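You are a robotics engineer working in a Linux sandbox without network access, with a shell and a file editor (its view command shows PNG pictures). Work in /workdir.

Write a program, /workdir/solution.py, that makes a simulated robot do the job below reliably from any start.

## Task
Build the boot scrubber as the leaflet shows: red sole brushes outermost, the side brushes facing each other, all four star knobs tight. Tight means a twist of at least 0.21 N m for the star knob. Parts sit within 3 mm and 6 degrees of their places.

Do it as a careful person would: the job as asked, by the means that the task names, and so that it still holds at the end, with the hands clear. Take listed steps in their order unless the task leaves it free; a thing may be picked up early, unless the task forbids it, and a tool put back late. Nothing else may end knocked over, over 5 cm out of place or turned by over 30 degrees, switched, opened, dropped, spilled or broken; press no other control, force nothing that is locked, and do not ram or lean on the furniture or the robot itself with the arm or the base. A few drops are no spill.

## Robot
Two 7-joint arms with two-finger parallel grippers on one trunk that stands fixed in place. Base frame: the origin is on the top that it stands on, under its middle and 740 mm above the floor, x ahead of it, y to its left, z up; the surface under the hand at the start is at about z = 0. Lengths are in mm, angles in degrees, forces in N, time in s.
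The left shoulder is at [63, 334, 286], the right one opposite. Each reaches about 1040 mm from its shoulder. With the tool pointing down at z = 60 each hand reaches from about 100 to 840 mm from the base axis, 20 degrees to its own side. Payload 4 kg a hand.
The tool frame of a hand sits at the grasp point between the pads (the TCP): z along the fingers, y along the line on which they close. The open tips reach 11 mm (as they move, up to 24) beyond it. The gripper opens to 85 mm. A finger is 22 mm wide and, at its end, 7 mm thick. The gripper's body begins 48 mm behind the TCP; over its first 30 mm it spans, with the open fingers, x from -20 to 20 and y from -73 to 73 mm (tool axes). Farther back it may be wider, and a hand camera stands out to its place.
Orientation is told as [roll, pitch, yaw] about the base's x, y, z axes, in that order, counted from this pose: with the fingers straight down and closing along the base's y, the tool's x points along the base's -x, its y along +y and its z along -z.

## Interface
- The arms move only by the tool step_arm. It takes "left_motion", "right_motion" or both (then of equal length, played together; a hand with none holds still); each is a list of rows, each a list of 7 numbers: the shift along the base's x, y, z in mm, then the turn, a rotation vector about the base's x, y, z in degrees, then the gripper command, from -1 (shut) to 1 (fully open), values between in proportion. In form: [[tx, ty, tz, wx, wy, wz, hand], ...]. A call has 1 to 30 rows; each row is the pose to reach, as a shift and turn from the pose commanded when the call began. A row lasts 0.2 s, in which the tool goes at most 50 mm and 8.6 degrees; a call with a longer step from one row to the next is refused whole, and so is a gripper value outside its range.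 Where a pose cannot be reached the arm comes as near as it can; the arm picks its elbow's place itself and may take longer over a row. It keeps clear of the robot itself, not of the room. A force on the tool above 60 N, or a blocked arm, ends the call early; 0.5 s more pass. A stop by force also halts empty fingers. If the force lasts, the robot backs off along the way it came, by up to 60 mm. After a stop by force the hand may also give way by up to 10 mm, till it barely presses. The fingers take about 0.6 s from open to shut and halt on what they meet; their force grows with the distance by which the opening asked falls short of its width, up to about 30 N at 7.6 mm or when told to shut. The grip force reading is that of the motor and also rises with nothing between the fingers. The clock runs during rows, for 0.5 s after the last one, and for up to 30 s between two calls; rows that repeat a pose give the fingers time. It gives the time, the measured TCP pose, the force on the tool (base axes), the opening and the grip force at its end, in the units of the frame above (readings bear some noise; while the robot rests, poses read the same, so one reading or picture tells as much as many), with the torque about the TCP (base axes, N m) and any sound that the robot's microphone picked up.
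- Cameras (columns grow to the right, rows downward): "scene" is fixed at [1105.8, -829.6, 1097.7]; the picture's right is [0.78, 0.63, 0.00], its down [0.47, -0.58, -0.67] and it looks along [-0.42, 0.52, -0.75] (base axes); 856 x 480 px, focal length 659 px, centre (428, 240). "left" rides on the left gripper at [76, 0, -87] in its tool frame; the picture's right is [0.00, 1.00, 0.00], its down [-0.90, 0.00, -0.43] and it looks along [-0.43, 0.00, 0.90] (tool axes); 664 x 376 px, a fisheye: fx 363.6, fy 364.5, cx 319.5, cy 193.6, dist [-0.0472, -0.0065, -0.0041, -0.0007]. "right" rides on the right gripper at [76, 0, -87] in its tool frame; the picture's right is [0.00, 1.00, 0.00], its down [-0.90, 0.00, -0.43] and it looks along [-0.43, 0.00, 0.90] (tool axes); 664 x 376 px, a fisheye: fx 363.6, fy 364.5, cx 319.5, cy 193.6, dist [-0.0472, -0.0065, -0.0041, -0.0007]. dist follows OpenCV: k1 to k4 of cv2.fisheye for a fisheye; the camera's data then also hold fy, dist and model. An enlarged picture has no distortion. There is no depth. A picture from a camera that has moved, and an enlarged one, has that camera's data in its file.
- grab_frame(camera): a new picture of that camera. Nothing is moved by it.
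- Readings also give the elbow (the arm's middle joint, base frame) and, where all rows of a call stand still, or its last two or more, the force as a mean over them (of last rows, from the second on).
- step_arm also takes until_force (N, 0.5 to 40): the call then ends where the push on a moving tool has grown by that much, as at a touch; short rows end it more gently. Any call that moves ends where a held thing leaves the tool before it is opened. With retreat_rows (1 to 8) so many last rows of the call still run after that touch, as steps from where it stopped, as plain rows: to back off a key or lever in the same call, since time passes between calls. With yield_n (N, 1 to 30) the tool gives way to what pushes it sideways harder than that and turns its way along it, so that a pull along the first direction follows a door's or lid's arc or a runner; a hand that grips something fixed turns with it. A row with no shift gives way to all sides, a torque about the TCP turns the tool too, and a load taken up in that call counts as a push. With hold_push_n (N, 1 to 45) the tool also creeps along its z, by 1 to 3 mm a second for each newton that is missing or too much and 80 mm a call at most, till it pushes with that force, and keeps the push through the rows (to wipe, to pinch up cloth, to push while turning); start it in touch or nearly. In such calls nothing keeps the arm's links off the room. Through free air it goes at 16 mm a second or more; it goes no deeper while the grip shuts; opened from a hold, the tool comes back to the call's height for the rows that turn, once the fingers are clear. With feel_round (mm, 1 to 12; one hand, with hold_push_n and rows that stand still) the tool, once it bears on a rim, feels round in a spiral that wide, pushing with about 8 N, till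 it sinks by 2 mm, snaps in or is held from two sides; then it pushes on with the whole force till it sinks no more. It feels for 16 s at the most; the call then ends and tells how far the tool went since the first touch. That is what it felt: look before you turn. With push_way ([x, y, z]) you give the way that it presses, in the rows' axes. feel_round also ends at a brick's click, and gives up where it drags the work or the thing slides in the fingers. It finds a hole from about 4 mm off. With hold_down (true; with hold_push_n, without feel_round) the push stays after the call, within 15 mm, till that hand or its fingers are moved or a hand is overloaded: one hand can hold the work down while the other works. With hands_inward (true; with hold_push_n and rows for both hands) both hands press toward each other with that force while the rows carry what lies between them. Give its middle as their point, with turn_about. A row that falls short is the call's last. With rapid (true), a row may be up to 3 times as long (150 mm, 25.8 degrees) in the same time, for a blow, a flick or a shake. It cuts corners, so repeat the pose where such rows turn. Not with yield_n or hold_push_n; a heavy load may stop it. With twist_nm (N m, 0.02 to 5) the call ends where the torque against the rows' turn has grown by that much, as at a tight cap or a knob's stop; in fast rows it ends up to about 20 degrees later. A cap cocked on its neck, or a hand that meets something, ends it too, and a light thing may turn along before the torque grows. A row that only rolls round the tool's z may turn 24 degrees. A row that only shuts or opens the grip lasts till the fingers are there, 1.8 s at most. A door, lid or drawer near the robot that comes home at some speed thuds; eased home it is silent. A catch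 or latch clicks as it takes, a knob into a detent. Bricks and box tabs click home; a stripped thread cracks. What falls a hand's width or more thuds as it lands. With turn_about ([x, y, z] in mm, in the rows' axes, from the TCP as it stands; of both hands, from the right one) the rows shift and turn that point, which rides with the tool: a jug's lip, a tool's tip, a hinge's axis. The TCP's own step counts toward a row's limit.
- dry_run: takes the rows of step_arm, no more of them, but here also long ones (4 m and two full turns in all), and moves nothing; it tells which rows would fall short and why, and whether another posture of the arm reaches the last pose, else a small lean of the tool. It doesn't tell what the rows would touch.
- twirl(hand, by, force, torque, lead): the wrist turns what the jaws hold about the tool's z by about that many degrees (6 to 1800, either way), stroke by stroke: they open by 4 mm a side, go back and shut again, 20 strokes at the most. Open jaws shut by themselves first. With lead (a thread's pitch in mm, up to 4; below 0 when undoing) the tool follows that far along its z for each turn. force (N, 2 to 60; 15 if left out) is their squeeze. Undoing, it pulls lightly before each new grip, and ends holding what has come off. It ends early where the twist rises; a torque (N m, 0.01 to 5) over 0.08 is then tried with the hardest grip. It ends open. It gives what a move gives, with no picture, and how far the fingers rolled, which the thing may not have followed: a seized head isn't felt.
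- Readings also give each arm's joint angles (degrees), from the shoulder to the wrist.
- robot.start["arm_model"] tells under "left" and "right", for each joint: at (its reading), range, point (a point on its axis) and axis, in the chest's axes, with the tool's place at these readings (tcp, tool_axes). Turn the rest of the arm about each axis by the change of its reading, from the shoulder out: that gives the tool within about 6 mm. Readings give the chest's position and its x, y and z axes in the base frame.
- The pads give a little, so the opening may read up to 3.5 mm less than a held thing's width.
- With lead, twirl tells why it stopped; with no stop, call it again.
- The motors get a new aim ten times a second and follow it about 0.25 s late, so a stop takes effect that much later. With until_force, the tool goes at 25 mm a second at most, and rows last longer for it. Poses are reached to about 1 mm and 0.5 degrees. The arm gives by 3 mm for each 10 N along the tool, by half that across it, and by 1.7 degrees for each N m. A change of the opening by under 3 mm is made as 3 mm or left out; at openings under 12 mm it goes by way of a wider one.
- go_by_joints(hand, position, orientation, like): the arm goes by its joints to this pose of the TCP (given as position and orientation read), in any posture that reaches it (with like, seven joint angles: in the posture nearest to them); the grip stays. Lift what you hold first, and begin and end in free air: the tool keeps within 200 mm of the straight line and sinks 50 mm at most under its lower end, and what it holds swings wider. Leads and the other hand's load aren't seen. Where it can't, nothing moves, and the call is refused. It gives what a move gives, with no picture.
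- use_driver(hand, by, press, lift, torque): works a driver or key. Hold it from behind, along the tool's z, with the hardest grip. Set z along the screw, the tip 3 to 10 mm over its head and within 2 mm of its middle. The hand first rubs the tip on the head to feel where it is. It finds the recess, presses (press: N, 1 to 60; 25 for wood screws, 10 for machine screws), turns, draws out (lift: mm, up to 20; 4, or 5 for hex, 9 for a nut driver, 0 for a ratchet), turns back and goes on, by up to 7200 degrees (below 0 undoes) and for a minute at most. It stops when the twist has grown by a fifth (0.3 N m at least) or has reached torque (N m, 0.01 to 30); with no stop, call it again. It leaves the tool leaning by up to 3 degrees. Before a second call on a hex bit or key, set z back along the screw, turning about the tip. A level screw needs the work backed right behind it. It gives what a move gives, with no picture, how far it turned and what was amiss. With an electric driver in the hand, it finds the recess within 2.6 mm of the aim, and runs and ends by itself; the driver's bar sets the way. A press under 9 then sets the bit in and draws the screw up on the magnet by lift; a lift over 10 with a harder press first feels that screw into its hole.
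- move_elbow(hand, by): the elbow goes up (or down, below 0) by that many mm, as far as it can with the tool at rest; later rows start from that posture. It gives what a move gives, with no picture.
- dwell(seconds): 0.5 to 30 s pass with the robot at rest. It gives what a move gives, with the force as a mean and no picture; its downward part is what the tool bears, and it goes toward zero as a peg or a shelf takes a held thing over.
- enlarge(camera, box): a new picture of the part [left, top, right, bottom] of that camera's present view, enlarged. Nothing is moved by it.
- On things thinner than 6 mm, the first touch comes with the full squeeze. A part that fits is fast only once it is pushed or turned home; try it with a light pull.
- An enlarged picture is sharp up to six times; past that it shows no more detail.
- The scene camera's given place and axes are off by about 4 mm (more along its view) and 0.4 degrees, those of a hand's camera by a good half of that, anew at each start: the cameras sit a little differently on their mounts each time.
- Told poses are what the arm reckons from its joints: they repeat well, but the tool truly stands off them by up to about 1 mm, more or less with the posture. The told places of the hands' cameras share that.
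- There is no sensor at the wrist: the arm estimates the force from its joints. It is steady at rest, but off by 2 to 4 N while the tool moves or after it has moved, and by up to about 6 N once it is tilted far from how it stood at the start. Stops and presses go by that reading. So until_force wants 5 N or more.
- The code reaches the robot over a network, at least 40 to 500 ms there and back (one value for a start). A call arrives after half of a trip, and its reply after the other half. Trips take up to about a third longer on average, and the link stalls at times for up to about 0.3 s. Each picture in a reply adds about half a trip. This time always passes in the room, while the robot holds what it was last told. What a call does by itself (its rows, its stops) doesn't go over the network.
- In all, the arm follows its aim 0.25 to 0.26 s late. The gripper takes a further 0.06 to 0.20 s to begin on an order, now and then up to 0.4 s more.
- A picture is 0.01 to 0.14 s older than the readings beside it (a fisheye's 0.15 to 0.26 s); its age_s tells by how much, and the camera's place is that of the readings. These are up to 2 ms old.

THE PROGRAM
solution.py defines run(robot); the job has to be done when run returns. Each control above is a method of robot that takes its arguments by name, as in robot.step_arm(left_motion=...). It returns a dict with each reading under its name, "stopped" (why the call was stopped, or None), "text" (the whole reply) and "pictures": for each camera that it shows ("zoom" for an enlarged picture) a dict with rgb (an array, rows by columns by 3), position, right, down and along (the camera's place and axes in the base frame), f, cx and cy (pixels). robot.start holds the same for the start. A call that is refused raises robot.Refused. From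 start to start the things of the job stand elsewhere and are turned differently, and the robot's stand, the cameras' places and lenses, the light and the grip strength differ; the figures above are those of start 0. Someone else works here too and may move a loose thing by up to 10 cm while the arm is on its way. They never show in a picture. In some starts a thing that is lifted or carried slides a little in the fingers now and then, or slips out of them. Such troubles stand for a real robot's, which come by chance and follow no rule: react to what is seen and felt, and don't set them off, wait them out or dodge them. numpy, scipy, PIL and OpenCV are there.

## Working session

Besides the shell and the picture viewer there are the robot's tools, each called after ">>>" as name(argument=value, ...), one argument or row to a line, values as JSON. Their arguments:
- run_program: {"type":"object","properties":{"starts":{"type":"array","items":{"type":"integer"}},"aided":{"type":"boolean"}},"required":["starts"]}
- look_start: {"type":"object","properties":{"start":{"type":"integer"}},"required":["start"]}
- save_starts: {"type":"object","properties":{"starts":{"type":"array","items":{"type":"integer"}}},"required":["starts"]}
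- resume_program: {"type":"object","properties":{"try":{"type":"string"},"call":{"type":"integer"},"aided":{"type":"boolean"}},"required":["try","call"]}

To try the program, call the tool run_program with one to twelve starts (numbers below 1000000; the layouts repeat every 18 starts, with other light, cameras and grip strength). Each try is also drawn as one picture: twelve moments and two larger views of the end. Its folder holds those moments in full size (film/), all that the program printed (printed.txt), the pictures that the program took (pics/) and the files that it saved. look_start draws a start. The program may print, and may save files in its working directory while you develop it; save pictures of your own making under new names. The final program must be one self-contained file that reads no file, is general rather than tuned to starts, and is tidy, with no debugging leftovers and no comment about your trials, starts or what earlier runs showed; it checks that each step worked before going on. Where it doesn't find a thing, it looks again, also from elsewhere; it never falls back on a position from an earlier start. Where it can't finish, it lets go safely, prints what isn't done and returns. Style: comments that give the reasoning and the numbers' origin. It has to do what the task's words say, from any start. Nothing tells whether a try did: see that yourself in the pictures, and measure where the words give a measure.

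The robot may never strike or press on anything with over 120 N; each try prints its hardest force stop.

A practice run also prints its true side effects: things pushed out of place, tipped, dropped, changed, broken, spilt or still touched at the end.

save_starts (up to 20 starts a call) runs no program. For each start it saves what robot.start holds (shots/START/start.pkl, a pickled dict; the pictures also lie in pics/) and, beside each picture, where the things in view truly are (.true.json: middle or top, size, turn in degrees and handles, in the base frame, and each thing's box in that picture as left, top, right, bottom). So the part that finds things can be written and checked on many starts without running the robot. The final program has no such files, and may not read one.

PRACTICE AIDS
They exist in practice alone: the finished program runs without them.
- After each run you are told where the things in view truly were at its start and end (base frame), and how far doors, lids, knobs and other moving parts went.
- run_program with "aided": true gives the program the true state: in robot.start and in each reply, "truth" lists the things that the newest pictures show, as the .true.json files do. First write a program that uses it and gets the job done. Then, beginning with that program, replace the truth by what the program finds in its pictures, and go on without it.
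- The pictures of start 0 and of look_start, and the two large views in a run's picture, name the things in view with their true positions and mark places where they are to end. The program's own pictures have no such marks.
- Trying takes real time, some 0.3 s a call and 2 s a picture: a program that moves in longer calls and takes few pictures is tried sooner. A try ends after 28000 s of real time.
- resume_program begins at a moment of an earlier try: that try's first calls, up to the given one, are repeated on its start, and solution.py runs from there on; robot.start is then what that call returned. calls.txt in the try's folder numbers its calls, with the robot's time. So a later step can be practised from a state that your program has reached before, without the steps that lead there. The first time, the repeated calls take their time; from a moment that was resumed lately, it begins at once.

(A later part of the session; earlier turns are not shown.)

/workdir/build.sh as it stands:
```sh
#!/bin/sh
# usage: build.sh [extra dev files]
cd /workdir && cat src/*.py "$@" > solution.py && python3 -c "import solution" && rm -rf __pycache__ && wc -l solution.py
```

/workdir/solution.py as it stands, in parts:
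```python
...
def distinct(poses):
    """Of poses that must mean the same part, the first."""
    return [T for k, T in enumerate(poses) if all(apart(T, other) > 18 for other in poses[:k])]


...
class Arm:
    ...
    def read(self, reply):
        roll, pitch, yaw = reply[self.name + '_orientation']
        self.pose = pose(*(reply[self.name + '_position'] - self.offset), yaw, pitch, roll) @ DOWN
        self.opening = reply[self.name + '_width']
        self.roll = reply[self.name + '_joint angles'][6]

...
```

>>> run_program(
  starts=[9,10,11,12,13,14,15,16,17,3,5,7],
)

```text
start 9: the program ran to its end; ended at 80 s after 33 calls; force stops 0; side effects: none; picture: runs/014_start9/film.png
truly, at the start (base frame, mm): scrubber plate middle [466.0, -17.0, 53.0], turned 88.0 degrees; red sole brush middle [552.0, -286.0, 24.0], turned 92.0 degrees; black sole brush middle [610.0, -284.0, 24.0], turned 92.0 degrees; black sole brush middle [436.0, -291.0, 24.0], turned 92.0 degrees; red sole brush middle [494.0, -289.0, 24.0], turned 92.0 degrees; scraper bar middle [380.0, -296.0, 27.0], turned 92.0 degrees; clamp bar middle [611.0, 284.0, 17.0], turned 95.0 degrees; side brush middle [481.0, 273.0, 23.0], turned 95.0 degrees; scraper bar middle [340.0, -298.0, 27.0], turned 92.0 degrees; clamp bar middle [557.0, 279.0, 17.0], turned 95.0 degrees; side brush middle [382.0, 264.0, 23.0], turned 95.0 degrees; spacer sleeve middle [609.0, -434.0, 20.0], turned 92.0 degrees; spacer sleeve middle [539.0, -437.0, 20.0], turned 92.0 degrees; spacer sleeve middle [469.0, -440.0, 20.0], turned 92.0 degrees; spacer sleeve middle [399.0, -443.0, 20.0], turned 92.0 degrees; star knob middle [587.0, 440.0, 14.0], turned 95.0 degrees
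truly, at the end (base frame, mm): scrubber plate middle [466.0, -17.0, 53.0], turned 88.0 degrees; red sole brush middle [552.0, -286.0, 24.0], turned 92.0 degrees; black sole brush middle [610.0, -284.0, 24.0], turned 92.0 degrees; black sole brush middle [436.0, -291.0, 24.0], turned 92.0 degrees; red sole brush middle [494.0, -289.0, 24.0], turned 92.0 degrees; scraper bar middle [380.0, -296.0, 27.0], turned 92.0 degrees; clamp bar middle [611.0, 284.0, 17.0], turned 95.0 degrees; side brush middle [481.0, 273.0, 23.0], turned 95.0 degrees; scraper bar middle [340.0, -298.0, 27.0], turned 92.0 degrees; clamp bar middle [557.0, 279.0, 17.0], turned 95.0 degrees; side brush middle [382.0, 264.0, 23.0], turned 95.0 degrees; spacer sleeve middle [609.0, -434.0, 20.0], turned 92.0 degrees; spacer sleeve middle [539.0, -437.0, 20.0], turned 92.0 degrees; spacer sleeve middle [469.0, -440.0, 20.0], turned 92.0 degrees; spacer sleeve middle [399.0, -443.0, 20.0], turned 92.0 degrees; star knob middle [587.0, 440.0, 14.0], turned 95.0 degrees
 "solution.py", line 1177, in install
    self.fetch(seat)
    ~~~~~~~~~~^^^^^^
  File "solution.py", line 1279, in w
    try: r = f(self, *a, **k)
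             ~^^^^^^^^^^^^^^^
  File "solution.py", line 922, in fetch
    T = self.inspect(kind, rough)
  File "solution.py", line 1279, in w
    try: r = f(self, *a, **k)
             ~^^^^^^^^^^^^^^^
  File "solution.py", line 877, in inspect
    self.seen[kind] = distinct(found + self.seen[kind])[there:]
                      ~~~~~~~~~~~~~~~~~~~~~~~~~~~~~~~~~^^^^^^^^
TypeError: slice indices must be integers or None or have an __index__ method

done 0 calls 33 clock 79.2 real 99 cpu 11

start 10: the program ran to its end; ended at 84 s after 33 calls; force stops 0; side effects: none; picture: runs/014_start10/film.png
truly, at the start (base frame, mm): scrubber plate middle [511.0, -23.0, 53.0], turned 91.0 degrees; red sole brush middle [549.0, -301.0, 24.0], turned 87.0 degrees; black sole brush middle [607.0, -304.0, 24.0], turned 87.0 degrees; black sole brush middle [414.0, -291.0, 24.0], turned -92.0 degrees; red sole brush middle [491.0, -298.0, 24.0], turned 87.0 degrees; scraper bar middle [377.0, -295.0, 27.0], turned 87.0 degrees; clamp bar middle [626.0, 263.0, 17.0], turned 88.0 degrees; side brush middle [496.0, 267.0, 23.0], turned 88.0 degrees; scraper bar middle [337.0, -293.0, 27.0], turned 87.0 degrees; clamp bar middle [572.0, 265.0, 17.0], turned 88.0 degrees; side brush middle [396.0, 270.0, 23.0], turned 88.0 degrees; spacer sleeve middle [592.0, -454.0, 20.0], turned 87.0 degrees; spacer sleeve middle [522.0, -450.0, 20.0], turned 87.0 degrees; spacer sleeve middle [452.0, -446.0, 20.0], turned 87.0 degrees; spacer sleeve middle [382.0, -443.0, 20.0], turned 87.0 degrees; star knob middle [620.0, 421.0, 14.0], turned 88.0 degrees
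truly, at the end (base frame, mm): scrubber plate middle [511.0, -23.0, 53.0], turned 91.0 degrees; red sole brush middle [549.0, -301.0, 24.0], turned 87.0 degrees; black sole brush middle [607.0, -304.0, 24.0], turned 87.0 degrees; black sole brush middle [414.0, -291.0, 24.0], turned -92.0 degrees; red sole brush middle [491.0, -298.0, 24.0], turned 87.0 degrees; scraper bar middle [377.0, -295.0, 27.0], turned 87.0 degrees; clamp bar middle [626.0, 263.0, 17.0], turned 88.0 degrees; side brush middle [496.0, 267.0, 23.0], turned 88.0 degrees; scraper bar middle [337.0, -293.0, 27.0], turned 87.0 degrees; clamp bar middle [572.0, 265.0, 17.0], turned 88.0 degrees; side brush middle [396.0, 270.0, 23.0], turned 88.0 degrees; spacer sleeve middle [592.0, -454.0, 20.0], turned 87.0 degrees; spacer sleeve middle [522.0, -450.0, 20.0], turned 87.0 degrees; spacer sleeve middle [452.0, -446.0, 20.0], turned 87.0 degrees; spacer sleeve middle [382.0, -443.0, 20.0], turned 87.0 degrees; star knob middle [620.0, 421.0, 14.0], turned 88.0 degrees
 "solution.py", line 1177, in install
    self.fetch(seat)
    ~~~~~~~~~~^^^^^^
  File "solution.py", line 1279, in w
    try: r = f(self, *a, **k)
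             ~^^^^^^^^^^^^^^^
  File "solution.py", line 922, in fetch
    T = self.inspect(kind, rough)
  File "solution.py", line 1279, in w
    try: r = f(self, *a, **k)
             ~^^^^^^^^^^^^^^^
  File "solution.py", line 877, in inspect
    self.seen[kind] = distinct(found + self.seen[kind])[there:]
                      ~~~~~~~~~~~~~~~~~~~~~~~~~~~~~~~~~^^^^^^^^
TypeError: slice indices must be integers or None or have an __index__ method

done 0 calls 33 clock 83.1 real 91 cpu 10

start 11: the program ran to its end; ended at 93 s after 34 calls; force stops 0; side effects: none; picture: runs/014_start11/film.png
truly, at the start (base frame, mm): scrubber plate middle [513.0, 34.0, 53.0], turned 92.0 degrees; red sole brush middle [558.0, -238.0, 24.0], turned 90.0 degrees; black sole brush middle [616.0, -238.0, 24.0], turned 90.0 degrees; black sole brush middle [442.0, -238.0, 24.0], turned 90.0 degrees; red sole brush middle [500.0, -238.0, 24.0], turned 90.0 degrees; scraper bar middle [386.0, -241.0, 27.0], turned 90.0 degrees; clamp bar middle [620.0, 324.0, 17.0], turned 91.0 degrees; side brush middle [490.0, 322.0, 23.0], turned 91.0 degrees; scraper bar middle [346.0, -241.0, 27.0], turned 90.0 degrees; clamp bar middle [566.0, 323.0, 17.0], turned 91.0 degrees; side brush middle [390.0, 320.0, 23.0], turned 91.0 degrees; spacer sleeve middle [609.0, -388.0, 20.0], turned 90.0 degrees; spacer sleeve middle [539.0, -388.0, 20.0], turned 90.0 degrees; spacer sleeve middle [469.0, -388.0, 20.0], turned 90.0 degrees; spacer sleeve middle [399.0, -388.0, 20.0], turned 90.0 degrees; star knob middle [607.0, 482.0, 14.0], turned 91.0 degrees
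truly, at the end (base frame, mm): scrubber plate middle [513.0, 34.0, 53.0], turned 92.0 degrees; red sole brush middle [558.0, -238.0, 24.0], turned 90.0 degrees; black sole brush middle [616.0, -238.0, 24.0], turned 90.0 degrees; black sole brush middle [442.0, -238.0, 24.0], turned 90.0 degrees; red sole brush middle [500.0, -238.0, 24.0], turned 90.0 degrees; scraper bar middle [386.0, -241.0, 27.0], turned 90.0 degrees; clamp bar middle [620.0, 324.0, 17.0], turned 91.0 degrees; side brush middle [490.0, 322.0, 23.0], turned 91.0 degrees; scraper bar middle [346.0, -241.0, 27.0], turned 90.0 degrees; clamp bar middle [566.0, 323.0, 17.0], turned 91.0 degrees; side brush middle [390.0, 320.0, 23.0], turned 91.0 degrees; spacer sleeve middle [609.0, -388.0, 20.0], turned 90.0 degrees; spacer sleeve middle [539.0, -388.0, 20.0], turned 90.0 degrees; spacer sleeve middle [469.0, -388.0, 20.0], turned 90.0 degrees; spacer sleeve middle [399.0, -388.0, 20.0], turned 90.0 degrees; star knob middle [607.0, 482.0, 14.0], turned 91.0 degrees
 "solution.py", line 1177, in install
    self.fetch(seat)
    ~~~~~~~~~~^^^^^^
  File "solution.py", line 1279, in w
    try: r = f(self, *a, **k)
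             ~^^^^^^^^^^^^^^^
  File "solution.py", line 922, in fetch
    T = self.inspect(kind, rough)
  File "solution.py", line 1279, in w
    try: r = f(self, *a, **k)
             ~^^^^^^^^^^^^^^^
  File "solution.py", line 877, in inspect
    self.seen[kind] = distinct(found + self.seen[kind])[there:]
                      ~~~~~~~~~~~~~~~~~~~~~~~~~~~~~~~~~^^^^^^^^
TypeError: slice indices must be integers or None or have an __index__ method

done 0 calls 34 clock 92.7 real 113 cpu 10

start 12: the program ran to its end; ended at 82 s after 33 calls; force stops 0; side effects: none; picture: runs/014_start12/film.png
truly, at the start (base frame, mm): scrubber plate middle [524.0, -17.0, 53.0], turned 90.0 degrees; red sole brush middle [541.0, -292.0, 24.0], turned 91.0 degrees; black sole brush middle [599.0, -291.0, 24.0], turned 91.0 degrees; black sole brush middle [425.0, -293.0, 24.0], turned 91.0 degrees; red sole brush middle [483.0, -293.0, 24.0], turned 91.0 degrees; scraper bar middle [369.0, -297.0, 27.0], turned 91.0 degrees; clamp bar middle [610.0, 292.0, 17.0], turned 94.0 degrees; side brush middle [480.0, 282.0, 23.0], turned 94.0 degrees; scraper bar middle [329.0, -298.0, 27.0], turned 91.0 degrees; clamp bar middle [556.0, 288.0, 17.0], turned 94.0 degrees; side brush middle [381.0, 274.0, 23.0], turned 94.0 degrees; spacer sleeve middle [594.0, -441.0, 20.0], turned 91.0 degrees; spacer sleeve middle [524.0, -442.0, 20.0], turned 91.0 degrees; spacer sleeve middle [454.0, -443.0, 20.0], turned 91.0 degrees; spacer sleeve middle [384.0, -444.0, 20.0], turned 91.0 degrees; star knob middle [588.0, 449.0, 14.0], turned 94.0 degrees
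truly, at the end (base frame, mm): scrubber plate middle [524.0, -17.0, 53.0], turned 90.0 degrees; red sole brush middle [541.0, -292.0, 24.0], turned 91.0 degrees; black sole brush middle [599.0, -291.0, 24.0], turned 91.0 degrees; black sole brush middle [425.0, -293.0, 24.0], turned 91.0 degrees; red sole brush middle [483.0, -293.0, 24.0], turned 91.0 degrees; scraper bar middle [369.0, -297.0, 27.0], turned 91.0 degrees; clamp bar middle [610.0, 292.0, 17.0], turned 94.0 degrees; side brush middle [480.0, 282.0, 23.0], turned 94.0 degrees; scraper bar middle [329.0, -298.0, 27.0], turned 91.0 degrees; clamp bar middle [556.0, 288.0, 17.0], turned 94.0 degrees; side brush middle [381.0, 274.0, 23.0], turned 94.0 degrees; spacer sleeve middle [594.0, -441.0, 20.0], turned 91.0 degrees; spacer sleeve middle [524.0, -442.0, 20.0], turned 91.0 degrees; spacer sleeve middle [454.0, -443.0, 20.0], turned 91.0 degrees; spacer sleeve middle [384.0, -444.0, 20.0], turned 91.0 degrees; star knob middle [588.0, 449.0, 14.0], turned 94.0 degrees
 "solution.py", line 1177, in install
    self.fetch(seat)
    ~~~~~~~~~~^^^^^^
  File "solution.py", line 1279, in w
    try: r = f(self, *a, **k)
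             ~^^^^^^^^^^^^^^^
  File "solution.py", line 922, in fetch
    T = self.inspect(kind, rough)
  File "solution.py", line 1279, in w
    try: r = f(self, *a, **k)
             ~^^^^^^^^^^^^^^^
  File "solution.py", line 877, in inspect
    self.seen[kind] = distinct(found + self.seen[kind])[there:]
                      ~~~~~~~~~~~~~~~~~~~~~~~~~~~~~~~~~^^^^^^^^
TypeError: slice indices must be integers or None or have an __index__ method

done 0 calls 33 clock 81.3 real 101 cpu 10

start 13: the program ran to its end; ended at 78 s after 33 calls; force stops 0; side effects: none; picture: runs/014_start13/film.png
truly, at the start (base frame, mm): scrubber plate middle [570.0, -53.0, 53.0], turned 89.0 degrees; red sole brush middle [615.0, -317.0, 24.0], turned 91.0 degrees; black sole brush middle [673.0, -315.0, 24.0], turned 91.0 degrees; black sole brush middle [499.0, -320.0, 24.0], turned 91.0 degrees; red sole brush middle [557.0, -318.0, 24.0], turned 91.0 degrees; scraper bar middle [443.0, -324.0, 27.0], turned 91.0 degrees; clamp bar middle [674.0, 239.0, 17.0], turned 93.0 degrees; side brush middle [545.0, 232.0, 23.0], turned 93.0 degrees; scraper bar middle [403.0, -325.0, 27.0], turned 91.0 degrees; clamp bar middle [621.0, 236.0, 17.0], turned 93.0 degrees; side brush middle [445.0, 227.0, 23.0], turned 93.0 degrees; spacer sleeve middle [670.0, -465.0, 20.0], turned 91.0 degrees; spacer sleeve middle [600.0, -467.0, 20.0], turned 91.0 degrees; spacer sleeve middle [530.0, -469.0, 20.0], turned 91.0 degrees; spacer sleeve middle [460.0, -471.0, 20.0], turned 91.0 degrees; star knob middle [656.0, 396.0, 14.0], turned 93.0 degrees
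truly, at the end (base frame, mm): scrubber plate middle [570.0, -53.0, 53.0], turned 89.0 degrees; red sole brush middle [615.0, -317.0, 24.0], turned 91.0 degrees; black sole brush middle [673.0, -315.0, 24.0], turned 91.0 degrees; black sole brush middle [499.0, -320.0, 24.0], turned 91.0 degrees; red sole brush middle [557.0, -318.0, 24.0], turned 91.0 degrees; scraper bar middle [443.0, -324.0, 27.0], turned 91.0 degrees; clamp bar middle [674.0, 239.0, 17.0], turned 93.0 degrees; side brush middle [545.0, 232.0, 23.0], turned 93.0 degrees; scraper bar middle [403.0, -325.0, 27.0], turned 91.0 degrees; clamp bar middle [621.0, 236.0, 17.0], turned 93.0 degrees; side brush middle [445.0, 227.0, 23.0], turned 93.0 degrees; spacer sleeve middle [670.0, -465.0, 20.0], turned 91.0 degrees; spacer sleeve middle [600.0, -467.0, 20.0], turned 91.0 degrees; spacer sleeve middle [530.0, -469.0, 20.0], turned 91.0 degrees; spacer sleeve middle [460.0, -471.0, 20.0], turned 91.0 degrees; star knob middle [656.0, 396.0, 14.0], turned 93.0 degrees
 "solution.py", line 1177, in install
    self.fetch(seat)
    ~~~~~~~~~~^^^^^^
  File "solution.py", line 1279, in w
    try: r = f(self, *a, **k)
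             ~^^^^^^^^^^^^^^^
  File "solution.py", line 922, in fetch
    T = self.inspect(kind, rough)
  File "solution.py", line 1279, in w
    try: r = f(self, *a, **k)
             ~^^^^^^^^^^^^^^^
  File "solution.py", line 877, in inspect
    self.seen[kind] = distinct(found + self.seen[kind])[there:]
                      ~~~~~~~~~~~~~~~~~~~~~~~~~~~~~~~~~^^^^^^^^
TypeError: slice indices must be integers or None or have an __index__ method

done 0 calls 33 clock 77.7 real 88 cpu 10

start 14: the program ran to its end; ended at 81 s after 34 calls; force stops 0; side effects: none; picture: runs/014_start14/film.png
truly, at the start (base frame, mm): scrubber plate middle [504.0, 50.0, 53.0], turned 89.0 degrees; red sole brush middle [555.0, -255.0, 24.0], turned 92.0 degrees; black sole brush middle [613.0, -253.0, 24.0], turned 92.0 degrees; black sole brush middle [439.0, -259.0, 24.0], turned 92.0 degrees; red sole brush middle [497.0, -257.0, 24.0], turned 92.0 degrees; scraper bar middle [383.0, -264.0, 27.0], turned 92.0 degrees; clamp bar middle [612.0, 329.0, 17.0], turned 90.0 degrees; side brush middle [482.0, 329.0, 23.0], turned 90.0 degrees; scraper bar middle [343.0, -266.0, 27.0], turned 92.0 degrees; clamp bar middle [558.0, 329.0, 17.0], turned 90.0 degrees; side brush middle [382.0, 329.0, 23.0], turned 90.0 degrees; spacer sleeve middle [612.0, -403.0, 20.0], turned 92.0 degrees; spacer sleeve middle [542.0, -405.0, 20.0], turned 92.0 degrees; spacer sleeve middle [472.0, -408.0, 20.0], turned 92.0 degrees; spacer sleeve middle [402.0, -411.0, 20.0], turned 92.0 degrees; star knob middle [602.0, 487.0, 14.0], turned 90.0 degrees
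truly, at the end (base frame, mm): scrubber plate middle [504.0, 50.0, 53.0], turned 89.0 degrees; red sole brush middle [555.0, -255.0, 24.0], turned 92.0 degrees; black sole brush middle [613.0, -253.0, 24.0], turned 92.0 degrees; black sole brush middle [439.0, -259.0, 24.0], turned 92.0 degrees; red sole brush middle [497.0, -257.0, 24.0], turned 92.0 degrees; scraper bar middle [383.0, -264.0, 27.0], turned 92.0 degrees; clamp bar middle [612.0, 329.0, 17.0], turned 90.0 degrees; side brush middle [482.0, 329.0, 23.0], turned 90.0 degrees; scraper bar middle [343.0, -266.0, 27.0], turned 92.0 degrees; clamp bar middle [558.0, 329.0, 17.0], turned 90.0 degrees; side brush middle [382.0, 329.0, 23.0], turned 90.0 degrees; spacer sleeve middle [612.0, -403.0, 20.0], turned 92.0 degrees; spacer sleeve middle [542.0, -405.0, 20.0], turned 92.0 degrees; spacer sleeve middle [472.0, -408.0, 20.0], turned 92.0 degrees; spacer sleeve middle [402.0, -411.0, 20.0], turned 92.0 degrees; star knob middle [602.0, 487.0, 14.0], turned 90.0 degrees
 "solution.py", line 1177, in install
    self.fetch(seat)
    ~~~~~~~~~~^^^^^^
  File "solution.py", line 1279, in w
    try: r = f(self, *a, **k)
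             ~^^^^^^^^^^^^^^^
  File "solution.py", line 922, in fetch
    T = self.inspect(kind, rough)
  File "solution.py", line 1279, in w
    try: r = f(self, *a, **k)
             ~^^^^^^^^^^^^^^^
  File "solution.py", line 877, in inspect
    self.seen[kind] = distinct(found + self.seen[kind])[there:]
                      ~~~~~~~~~~~~~~~~~~~~~~~~~~~~~~~~~^^^^^^^^
TypeError: slice indices must be integers or None or have an __index__ method

done 0 calls 34 clock 80.5 real 102 cpu 11

start 15: the program ran to its end; ended at 75 s after 33 calls; force stops 0; side effects: none; picture: runs/014_start15/film.png
truly, at the start (base frame, mm): scrubber plate middle [559.0, -12.0, 53.0], turned 88.0 degrees; red sole brush middle [592.0, -285.0, 24.0], turned 87.0 degrees; black sole brush middle [650.0, -288.0, 24.0], turned 87.0 degrees; black sole brush middle [476.0, -280.0, 24.0], turned 87.0 degrees; red sole brush middle [534.0, -282.0, 24.0], turned 87.0 degrees; scraper bar middle [420.0, -280.0, 27.0], turned 87.0 degrees; clamp bar middle [658.0, 260.0, 17.0], turned 90.0 degrees; side brush middle [528.0, 260.0, 23.0], turned 90.0 degrees; scraper bar middle [380.0, -278.0, 27.0], turned 87.0 degrees; clamp bar middle [604.0, 260.0, 17.0], turned 90.0 degrees; side brush middle [428.0, 260.0, 23.0], turned 90.0 degrees; spacer sleeve middle [636.0, -437.0, 20.0], turned 87.0 degrees; spacer sleeve middle [566.0, -434.0, 20.0], turned 87.0 degrees; spacer sleeve middle [496.0, -431.0, 20.0], turned 87.0 degrees; spacer sleeve middle [426.0, -428.0, 20.0], turned 87.0 degrees; star knob middle [648.0, 418.0, 14.0], turned 90.0 degrees
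truly, at the end (base frame, mm): scrubber plate middle [559.0, -12.0, 53.0], turned 88.0 degrees; red sole brush middle [592.0, -285.0, 24.0], turned 87.0 degrees; black sole brush middle [650.0, -288.0, 24.0], turned 87.0 degrees; black sole brush middle [476.0, -280.0, 24.0], turned 87.0 degrees; red sole brush middle [534.0, -282.0, 24.0], turned 87.0 degrees; scraper bar middle [420.0, -280.0, 27.0], turned 87.0 degrees; clamp bar middle [658.0, 260.0, 17.0], turned 90.0 degrees; side brush middle [528.0, 260.0, 23.0], turned 90.0 degrees; scraper bar middle [380.0, -278.0, 27.0], turned 87.0 degrees; clamp bar middle [604.0, 260.0, 17.0], turned 90.0 degrees; side brush middle [428.0, 260.0, 23.0], turned 90.0 degrees; spacer sleeve middle [636.0, -437.0, 20.0], turned 87.0 degrees; spacer sleeve middle [566.0, -434.0, 20.0], turned 87.0 degrees; spacer sleeve middle [496.0, -431.0, 20.0], turned 87.0 degrees; spacer sleeve middle [426.0, -428.0, 20.0], turned 87.0 degrees; star knob middle [648.0, 418.0, 14.0], turned 90.0 degrees
 "solution.py", line 1177, in install
    self.fetch(seat)
    ~~~~~~~~~~^^^^^^
  File "solution.py", line 1279, in w
    try: r = f(self, *a, **k)
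             ~^^^^^^^^^^^^^^^
  File "solution.py", line 922, in fetch
    T = self.inspect(kind, rough)
  File "solution.py", line 1279, in w
    try: r = f(self, *a, **k)
             ~^^^^^^^^^^^^^^^
  File "solution.py", line 877, in inspect
    self.seen[kind] = distinct(found + self.seen[kind])[there:]
                      ~~~~~~~~~~~~~~~~~~~~~~~~~~~~~~~~~^^^^^^^^
TypeError: slice indices must be integers or None or have an __index__ method

done 0 calls 33 clock 74.9 real 98 cpu 10

start 16: the program ran to its end; ended at 76 s after 33 calls; force stops 0; side effects: none; picture: runs/014_start16/film.png
truly, at the start (base frame, mm): scrubber plate middle [513.0, -9.0, 53.0], turned 85.0 degrees; red sole brush middle [561.0, -311.0, 24.0], turned 87.0 degrees; black sole brush middle [619.0, -314.0, 24.0], turned 87.0 degrees; black sole brush middle [445.0, -305.0, 24.0], turned 87.0 degrees; red sole brush middle [503.0, -308.0, 24.0], turned 87.0 degrees; scraper bar middle [389.0, -305.0, 27.0], turned 87.0 degrees; clamp bar middle [616.0, 265.0, 17.0], turned 91.0 degrees; side brush middle [486.0, 262.0, 23.0], turned 91.0 degrees; scraper bar middle [349.0, -303.0, 27.0], turned 87.0 degrees; clamp bar middle [562.0, 264.0, 17.0], turned 91.0 degrees; side brush middle [386.0, 261.0, 23.0], turned 91.0 degrees; spacer sleeve middle [604.0, -464.0, 20.0], turned 87.0 degrees; spacer sleeve middle [534.0, -460.0, 20.0], turned 87.0 degrees; spacer sleeve middle [464.0, -456.0, 20.0], turned 87.0 degrees; spacer sleeve middle [394.0, -453.0, 20.0], turned 87.0 degrees; star knob middle [603.0, 422.0, 14.0], turned 91.0 degrees
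truly, at the end (base frame, mm): scrubber plate middle [513.0, -9.0, 53.0], turned 85.0 degrees; red sole brush middle [561.0, -311.0, 24.0], turned 87.0 degrees; black sole brush middle [619.0, -314.0, 24.0], turned 87.0 degrees; black sole brush middle [445.0, -305.0, 24.0], turned 87.0 degrees; red sole brush middle [503.0, -308.0, 24.0], turned 87.0 degrees; scraper bar middle [389.0, -305.0, 27.0], turned 87.0 degrees; clamp bar middle [616.0, 265.0, 17.0], turned 91.0 degrees; side brush middle [486.0, 262.0, 23.0], turned 91.0 degrees; scraper bar middle [349.0, -303.0, 27.0], turned 87.0 degrees; clamp bar middle [562.0, 264.0, 17.0], turned 91.0 degrees; side brush middle [386.0, 261.0, 23.0], turned 91.0 degrees; spacer sleeve middle [604.0, -464.0, 20.0], turned 87.0 degrees; spacer sleeve middle [534.0, -460.0, 20.0], turned 87.0 degrees; spacer sleeve middle [464.0, -456.0, 20.0], turned 87.0 degrees; spacer sleeve middle [394.0, -453.0, 20.0], turned 87.0 degrees; star knob middle [603.0, 422.0, 14.0], turned 91.0 degrees
 "solution.py", line 1177, in install
    self.fetch(seat)
    ~~~~~~~~~~^^^^^^
  File "solution.py", line 1279, in w
    try: r = f(self, *a, **k)
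             ~^^^^^^^^^^^^^^^
  File "solution.py", line 922, in fetch
    T = self.inspect(kind, rough)
  File "solution.py", line 1279, in w
    try: r = f(self, *a, **k)
             ~^^^^^^^^^^^^^^^
  File "solution.py", line 877, in inspect
    self.seen[kind] = distinct(found + self.seen[kind])[there:]
                      ~~~~~~~~~~~~~~~~~~~~~~~~~~~~~~~~~^^^^^^^^
TypeError: slice indices must be integers or None or have an __index__ method

done 0 calls 33 clock 76.0 real 86 cpu 10

start 17: the program ran to its end; ended at 77 s after 33 calls; force stops 0; side effects: none; picture: runs/014_start17/film.png
truly, at the start (base frame, mm): scrubber plate middle [576.0, -8.0, 53.0], turned 86.0 degrees; red sole brush middle [653.0, -287.0, 24.0], turned 90.0 degrees; black sole brush middle [711.0, -287.0, 24.0], turned 90.0 degrees; black sole brush middle [537.0, -288.0, 24.0], turned 90.0 degrees; red sole brush middle [595.0, -288.0, 24.0], turned 90.0 degrees; scraper bar middle [481.0, -292.0, 27.0], turned 90.0 degrees; clamp bar middle [719.0, 274.0, 17.0], turned 92.0 degrees; side brush middle [589.0, 269.0, 23.0], turned 92.0 degrees; scraper bar middle [441.0, -292.0, 27.0], turned 90.0 degrees; clamp bar middle [665.0, 272.0, 17.0], turned 92.0 degrees; side brush middle [489.0, 265.0, 23.0], turned 92.0 degrees; spacer sleeve middle [705.0, -437.0, 20.0], turned 90.0 degrees; spacer sleeve middle [635.0, -437.0, 20.0], turned 90.0 degrees; spacer sleeve middle [565.0, -438.0, 20.0], turned 90.0 degrees; spacer sleeve middle [495.0, -439.0, 20.0], turned 90.0 degrees; star knob middle [702.0, 432.0, 14.0], turned 92.0 degrees
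truly, at the end (base frame, mm): scrubber plate middle [576.0, -8.0, 53.0], turned 86.0 degrees; red sole brush middle [653.0, -287.0, 24.0], turned 90.0 degrees; black sole brush middle [711.0, -287.0, 24.0], turned 90.0 degrees; black sole brush middle [537.0, -288.0, 24.0], turned 90.0 degrees; red sole brush middle [595.0, -288.0, 24.0], turned 90.0 degrees; scraper bar middle [481.0, -292.0, 27.0], turned 90.0 degrees; clamp bar middle [719.0, 274.0, 17.0], turned 92.0 degrees; side brush middle [589.0, 269.0, 23.0], turned 92.0 degrees; scraper bar middle [441.0, -292.0, 27.0], turned 90.0 degrees; clamp bar middle [665.0, 272.0, 17.0], turned 92.0 degrees; side brush middle [489.0, 265.0, 23.0], turned 92.0 degrees; spacer sleeve middle [705.0, -437.0, 20.0], turned 90.0 degrees; spacer sleeve middle [635.0, -437.0, 20.0], turned 90.0 degrees; spacer sleeve middle [565.0, -438.0, 20.0], turned 90.0 degrees; spacer sleeve middle [495.0, -439.0, 20.0], turned 90.0 degrees; star knob middle [702.0, 432.0, 14.0], turned 92.0 degrees
 "solution.py", line 1177, in install
    self.fetch(seat)
    ~~~~~~~~~~^^^^^^
  File "solution.py", line 1279, in w
    try: r = f(self, *a, **k)
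             ~^^^^^^^^^^^^^^^
  File "solution.py", line 922, in fetch
    T = self.inspect(kind, rough)
  File "solution.py", line 1279, in w
    try: r = f(self, *a, **k)
             ~^^^^^^^^^^^^^^^
  File "solution.py", line 877, in inspect
    self.seen[kind] = distinct(found + self.seen[kind])[there:]
                      ~~~~~~~~~~~~~~~~~~~~~~~~~~~~~~~~~^^^^^^^^
TypeError: slice indices must be integers or None or have an __index__ method

done 0 calls 33 clock 76.9 real 100 cpu 10

start 3: the program ran to its end; ended at 88 s after 34 calls; force stops 0; side effects: none; picture: runs/014_start3/film.png
truly, at the start (base frame, mm): scrubber plate middle [570.0, 40.0, 53.0], turned 91.0 degrees; red sole brush middle [607.0, -259.0, 24.0], turned 89.0 degrees; black sole brush middle [665.0, -260.0, 24.0], turned 89.0 degrees; black sole brush middle [491.0, -257.0, 24.0], turned 89.0 degrees; red sole brush middle [549.0, -258.0, 24.0], turned 89.0 degrees; scraper bar middle [435.0, -259.0, 27.0], turned 89.0 degrees; clamp bar middle [670.0, 336.0, 17.0], turned 91.0 degrees; side brush middle [540.0, 334.0, 23.0], turned 91.0 degrees; scraper bar middle [395.0, -258.0, 27.0], turned 89.0 degrees; clamp bar middle [616.0, 335.0, 17.0], turned 91.0 degrees; side brush middle [440.0, 333.0, 23.0], turned 91.0 degrees; spacer sleeve middle [655.0, -410.0, 20.0], turned 89.0 degrees; spacer sleeve middle [585.0, -409.0, 20.0], turned 89.0 degrees; spacer sleeve middle [515.0, -407.0, 20.0], turned 89.0 degrees; spacer sleeve middle [445.0, -406.0, 20.0], turned 89.0 degrees; star knob middle [657.0, 494.0, 14.0], turned 91.0 degrees
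truly, at the end (base frame, mm): scrubber plate middle [570.0, 40.0, 53.0], turned 91.0 degrees; red sole brush middle [607.0, -259.0, 24.0], turned 89.0 degrees; black sole brush middle [665.0, -260.0, 24.0], turned 89.0 degrees; black sole brush middle [491.0, -257.0, 24.0], turned 89.0 degrees; red sole brush middle [549.0, -258.0, 24.0], turned 89.0 degrees; scraper bar middle [435.0, -259.0, 27.0], turned 89.0 degrees; clamp bar middle [670.0, 336.0, 17.0], turned 91.0 degrees; side brush middle [540.0, 334.0, 23.0], turned 91.0 degrees; scraper bar middle [395.0, -258.0, 27.0], turned 89.0 degrees; clamp bar middle [616.0, 335.0, 17.0], turned 91.0 degrees; side brush middle [440.0, 333.0, 23.0], turned 91.0 degrees; spacer sleeve middle [655.0, -410.0, 20.0], turned 89.0 degrees; spacer sleeve middle [585.0, -409.0, 20.0], turned 89.0 degrees; spacer sleeve middle [515.0, -407.0, 20.0], turned 89.0 degrees; spacer sleeve middle [445.0, -406.0, 20.0], turned 89.0 degrees; star knob middle [657.0, 494.0, 14.0], turned 91.0 degrees
 "solution.py", line 1177, in install
    self.fetch(seat)
    ~~~~~~~~~~^^^^^^
  File "solution.py", line 1279, in w
    try: r = f(self, *a, **k)
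             ~^^^^^^^^^^^^^^^
  File "solution.py", line 922, in fetch
    T = self.inspect(kind, rough)
  File "solution.py", line 1279, in w
    try: r = f(self, *a, **k)
             ~^^^^^^^^^^^^^^^
  File "solution.py", line 877, in inspect
    self.seen[kind] = distinct(found + self.seen[kind])[there:]
                      ~~~~~~~~~~~~~~~~~~~~~~~~~~~~~~~~~^^^^^^^^
TypeError: slice indices must be integers or None or have an __index__ method

done 0 calls 34 clock 88.0 real 113 cpu 10

start 5: the program ran to its end; ended at 84 s after 34 calls; force stops 0; side effects: none; picture: runs/014_start5/film.png
truly, at the start (base frame, mm): scrubber plate middle [458.0, 45.0, 53.0], turned 90.0 degrees; red sole brush middle [563.0, -236.0, 24.0], turned 88.0 degrees; black sole brush middle [621.0, -238.0, 24.0], turned 88.0 degrees; black sole brush middle [447.0, -233.0, 24.0], turned 88.0 degrees; red sole brush middle [505.0, -235.0, 24.0], turned 88.0 degrees; scraper bar middle [391.0, -235.0, 27.0], turned 88.0 degrees; clamp bar middle [608.0, 310.0, 17.0], turned 90.0 degrees; side brush middle [478.0, 310.0, 23.0], turned 90.0 degrees; scraper bar middle [351.0, -234.0, 27.0], turned 88.0 degrees; clamp bar middle [554.0, 310.0, 17.0], turned 90.0 degrees; side brush middle [378.0, 310.0, 23.0], turned 90.0 degrees; spacer sleeve middle [610.0, -388.0, 20.0], turned 88.0 degrees; spacer sleeve middle [540.0, -386.0, 20.0], turned 88.0 degrees; spacer sleeve middle [470.0, -384.0, 20.0], turned 88.0 degrees; spacer sleeve middle [400.0, -382.0, 20.0], turned 88.0 degrees; star knob middle [598.0, 468.0, 14.0], turned 90.0 degrees
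truly, at the end (base frame, mm): scrubber plate middle [458.0, 45.0, 53.0], turned 90.0 degrees; red sole brush middle [563.0, -236.0, 24.0], turned 88.0 degrees; black sole brush middle [621.0, -238.0, 24.0], turned 88.0 degrees; black sole brush middle [447.0, -233.0, 24.0], turned 88.0 degrees; red sole brush middle [505.0, -235.0, 24.0], turned 88.0 degrees; scraper bar middle [391.0, -235.0, 27.0], turned 88.0 degrees; clamp bar middle [608.0, 310.0, 17.0], turned 90.0 degrees; side brush middle [478.0, 310.0, 23.0], turned 90.0 degrees; scraper bar middle [351.0, -234.0, 27.0], turned 88.0 degrees; clamp bar middle [554.0, 310.0, 17.0], turned 90.0 degrees; side brush middle [378.0, 310.0, 23.0], turned 90.0 degrees; spacer sleeve middle [610.0, -388.0, 20.0], turned 88.0 degrees; spacer sleeve middle [540.0, -386.0, 20.0], turned 88.0 degrees; spacer sleeve middle [470.0, -384.0, 20.0], turned 88.0 degrees; spacer sleeve middle [400.0, -382.0, 20.0], turned 88.0 degrees; star knob middle [598.0, 468.0, 14.0], turned 90.0 degrees
 "solution.py", line 1177, in install
    self.fetch(seat)
    ~~~~~~~~~~^^^^^^
  File "solution.py", line 1279, in w
    try: r = f(self, *a, **k)
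             ~^^^^^^^^^^^^^^^
  File "solution.py", line 922, in fetch
    T = self.inspect(kind, rough)
  File "solution.py", line 1279, in w
    try: r = f(self, *a, **k)
             ~^^^^^^^^^^^^^^^
  File "solution.py", line 877, in inspect
    self.seen[kind] = distinct(found + self.seen[kind])[there:]
                      ~~~~~~~~~~~~~~~~~~~~~~~~~~~~~~~~~^^^^^^^^
TypeError: slice indices must be integers or None or have an __index__ method

done 0 calls 34 clock 83.8 real 110 cpu 11

start 7: the program ran to its end; ended at 89 s after 33 calls; force stops 0; side effects: none; picture: runs/014_start7/film.png
truly, at the start (base frame, mm): scrubber plate middle [516.0, -10.0, 53.0], turned 84.0 degrees; red sole brush middle [564.0, -290.0, 24.0], turned 91.0 degrees; black sole brush middle [622.0, -290.0, 24.0], turned 91.0 degrees; black sole brush middle [448.0, -292.0, 24.0], turned 91.0 degrees; red sole brush middle [506.0, -291.0, 24.0], turned 91.0 degrees; scraper bar middle [392.0, -296.0, 27.0], turned 91.0 degrees; clamp bar middle [619.0, 282.0, 17.0], turned 91.0 degrees; side brush middle [489.0, 279.0, 23.0], turned 91.0 degrees; scraper bar middle [352.0, -297.0, 27.0], turned 91.0 degrees; clamp bar middle [565.0, 280.0, 17.0], turned 91.0 degrees; side brush middle [389.0, 277.0, 23.0], turned 91.0 degrees; spacer sleeve middle [618.0, -440.0, 20.0], turned 91.0 degrees; spacer sleeve middle [548.0, -441.0, 20.0], turned 91.0 degrees; spacer sleeve middle [478.0, -442.0, 20.0], turned 91.0 degrees; spacer sleeve middle [408.0, -443.0, 20.0], turned 91.0 degrees; star knob middle [606.0, 439.0, 14.0], turned 91.0 degrees
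truly, at the end (base frame, mm): scrubber plate middle [516.0, -10.0, 53.0], turned 84.0 degrees; red sole brush middle [564.0, -290.0, 24.0], turned 91.0 degrees; black sole brush middle [622.0, -290.0, 24.0], turned 91.0 degrees; black sole brush middle [448.0, -292.0, 24.0], turned 91.0 degrees; red sole brush middle [506.0, -291.0, 24.0], turned 91.0 degrees; scraper bar middle [392.0, -296.0, 27.0], turned 91.0 degrees; clamp bar middle [619.0, 282.0, 17.0], turned 91.0 degrees; side brush middle [489.0, 279.0, 23.0], turned 91.0 degrees; scraper bar middle [352.0, -297.0, 27.0], turned 91.0 degrees; clamp bar middle [565.0, 280.0, 17.0], turned 91.0 degrees; side brush middle [389.0, 277.0, 23.0], turned 91.0 degrees; spacer sleeve middle [618.0, -440.0, 20.0], turned 91.0 degrees; spacer sleeve middle [548.0, -441.0, 20.0], turned 91.0 degrees; spacer sleeve middle [478.0, -442.0, 20.0], turned 91.0 degrees; spacer sleeve middle [408.0, -443.0, 20.0], turned 91.0 degrees; star knob middle [606.0, 439.0, 14.0], turned 91.0 degrees
 "solution.py", line 1177, in install
    self.fetch(seat)
    ~~~~~~~~~~^^^^^^
  File "solution.py", line 1279, in w
    try: r = f(self, *a, **k)
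             ~^^^^^^^^^^^^^^^
  File "solution.py", line 922, in fetch
    T = self.inspect(kind, rough)
  File "solution.py", line 1279, in w
    try: r = f(self, *a, **k)
             ~^^^^^^^^^^^^^^^
  File "solution.py", line 877, in inspect
    self.seen[kind] = distinct(found + self.seen[kind])[there:]
                      ~~~~~~~~~~~~~~~~~~~~~~~~~~~~~~~~~^^^^^^^^
TypeError: slice indices must be integers or None or have an __index__ method

done 0 calls 33 clock 88.1 real 94 cpu 10
```

```bash
cd /workdir && python3 - <<'EOF'
p='src/d_job.py';s=open(p).read()
s=s.replace("distinct(found + self.seen[kind])[there:]","distinct(found + self.seen[kind])[int(there):]")
open(p,'w').write(s)
EOF
./build.sh dev/debug.py; python3 -m pyflakes solution.py 2>&1 | head
```

```text
1301 solution.py
python3.13: No module named pyflakes
```

>>> run_program(
  starts=[10,17],
)

```text
start 10: the program ran to its end; ended at 1451 s after 546 calls; force stops 0; side effects: none; picture: runs/015_start10/film.png
truly, at the start (base frame, mm): scrubber plate middle [511.0, -23.0, 53.0], turned 91.0 degrees; red sole brush middle [549.0, -301.0, 24.0], turned 87.0 degrees; black sole brush middle [607.0, -304.0, 24.0], turned 87.0 degrees; black sole brush middle [414.0, -291.0, 24.0], turned -92.0 degrees; red sole brush middle [491.0, -298.0, 24.0], turned 87.0 degrees; scraper bar middle [377.0, -295.0, 27.0], turned 87.0 degrees; clamp bar middle [626.0, 263.0, 17.0], turned 88.0 degrees; side brush middle [496.0, 267.0, 23.0], turned 88.0 degrees; scraper bar middle [337.0, -293.0, 27.0], turned 87.0 degrees; clamp bar middle [572.0, 265.0, 17.0], turned 88.0 degrees; side brush middle [396.0, 270.0, 23.0], turned 88.0 degrees; spacer sleeve middle [592.0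, -454.0, 20.0], turned 87.0 degrees; spacer sleeve middle [522.0, -450.0, 20.0], turned 87.0 degrees; spacer sleeve middle [452.0, -446.0, 20.0], turned 87.0 degrees; spacer sleeve middle [382.0, -443.0, 20.0], turned 87.0 degrees; star knob middle [620.0, 421.0, 14.0], turned 88.0 degrees
truly, at the end (base frame, mm): scrubber plate middle [512.0, -23.0, 53.0], turned 91.0 degrees; red sole brush middle [580.0, -22.0, 28.0], turned 90.0 degrees; black sole brush middle [534.0, -23.0, 28.0], turned 90.0 degrees; black sole brush middle [488.0, -23.0, 28.0], turned -89.0 degrees; red sole brush middle [442.0, -23.0, 28.0], turned 91.0 degrees; scraper bar middle [634.0, -21.0, 31.0], turned 91.0 degrees; clamp bar middle [513.0, -116.0, 27.0], turned -179.0 degrees; side brush middle [513.0, -99.0, 79.0], turned 1.0 degrees; scraper bar middle [389.0, -25.0, 31.0], turned 91.0 degrees; clamp bar middle [511.0, 70.0, 27.0], turned -179.0 degrees; side brush middle [511.0, 54.0, 79.0], turned -179.0 degrees; spacer sleeve middle [413.0, -117.0, 46.0], turned 23.0 degrees; spacer sleeve middle [613.0, -115.0, 46.0], turned 15.0 degrees; spacer sleeve middle [611.0, 72.0, 46.0], turned 29.0 degrees; spacer sleeve middle [410.0, 68.0, 46.0], turned 40.0 degrees; star knob middle [613.0, -115.0, 113.0], turned -84.0 degrees
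4: the scraper bar has slid in the fingers
13: the fingers met something on the way to the side brush
16: the right hand ended 12 mm short (None)
16: the right hand ended 160 mm short (None)
16: the right hand ended 159 mm short (None)
16: the right hand ended 159 mm short (None)
16: the right hand ended 159 mm short (None)
16: the right hand ended 159 mm short (None)
16: the right hand ended 159 mm short (None)
16: the right hand ended 159 mm short (None)
Stopped: the star knob couldn't be fitted.
Stopped: the right hand ended 427 mm short (None).
Not done: star knob, star knob
done 16 calls 546 clock 1451.0 real 2249 cpu 81

start 17: the program ran to its end; ended at 2356 s after 753 calls; force stops 0; side effects: none; picture: runs/015_start17/film.png
truly, at the start (base frame, mm): scrubber plate middle [576.0, -8.0, 53.0], turned 86.0 degrees; red sole brush middle [653.0, -287.0, 24.0], turned 90.0 degrees; black sole brush middle [711.0, -287.0, 24.0], turned 90.0 degrees; black sole brush middle [537.0, -288.0, 24.0], turned 90.0 degrees; red sole brush middle [595.0, -288.0, 24.0], turned 90.0 degrees; scraper bar middle [481.0, -292.0, 27.0], turned 90.0 degrees; clamp bar middle [719.0, 274.0, 17.0], turned 92.0 degrees; side brush middle [589.0, 269.0, 23.0], turned 92.0 degrees; scraper bar middle [441.0, -292.0, 27.0], turned 90.0 degrees; clamp bar middle [665.0, 272.0, 17.0], turned 92.0 degrees; side brush middle [489.0, 265.0, 23.0], turned 92.0 degrees; spacer sleeve middle [705.0, -437.0, 20.0], turned 90.0 degrees; spacer sleeve middle [635.0, -437.0, 20.0], turned 90.0 degrees; spacer sleeve middle [565.0, -438.0, 20.0], turned 90.0 degrees; spacer sleeve middle [495.0, -439.0, 20.0], turned 90.0 degrees; star knob middle [702.0, 432.0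, 14.0], turned 92.0 degrees
truly, at the end (base frame, mm): scrubber plate middle [576.0, -8.0, 53.0], turned 86.0 degrees; red sole brush middle [507.0, -3.0, 28.0], turned 86.0 degrees; black sole brush middle [553.0, -7.0, 28.0], turned 86.0 degrees; black sole brush middle [599.0, -10.0, 28.0], turned 86.0 degrees; red sole brush middle [644.0, -13.0, 28.0], turned 86.0 degrees; scraper bar middle [699.0, -16.0, 31.0], turned 86.0 degrees; clamp bar middle [570.0, -102.0, 27.0], turned 176.0 degrees; side brush middle [580.0, 69.0, 79.0], turned 176.0 degrees; scraper bar middle [453.0, 0.0, 31.0], turned 86.0 degrees; clamp bar middle [582.0, 84.0, 27.0], turned 176.0 degrees; side brush middle [571.0, -84.0, 79.0], turned -4.0 degrees; spacer sleeve middle [470.0, -95.0, 46.0], turned 50.0 degrees; spacer sleeve middle [682.0, 77.0, 46.0], turned 39.0 degrees; spacer sleeve middle [482.0, 91.0, 47.0], turned 52.0 degrees; spacer sleeve middle [670.0, -108.0, 46.0], turned 26.0 degrees; star knob middle [535.0, 14.0, 53.0], turned -152.0 degrees
7: the left hand ended 264 mm short (stopped in row 5 (left hand): the held thing left the tool; the commanded pose is now the measured one)
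16: the star knob doesn't go in
16: no star knob is to be had
16: no star knob is to be had
16: no star knob is to be had
16: no star knob is to be had
16: no star knob is to be had
16: no star knob is to be had
16: no star knob is to be had
Stopped: the star knob couldn't be fitted.
Not done: star knob, star knob
done 16 calls 753 clock 2355.8 real 3573 cpu 648
```

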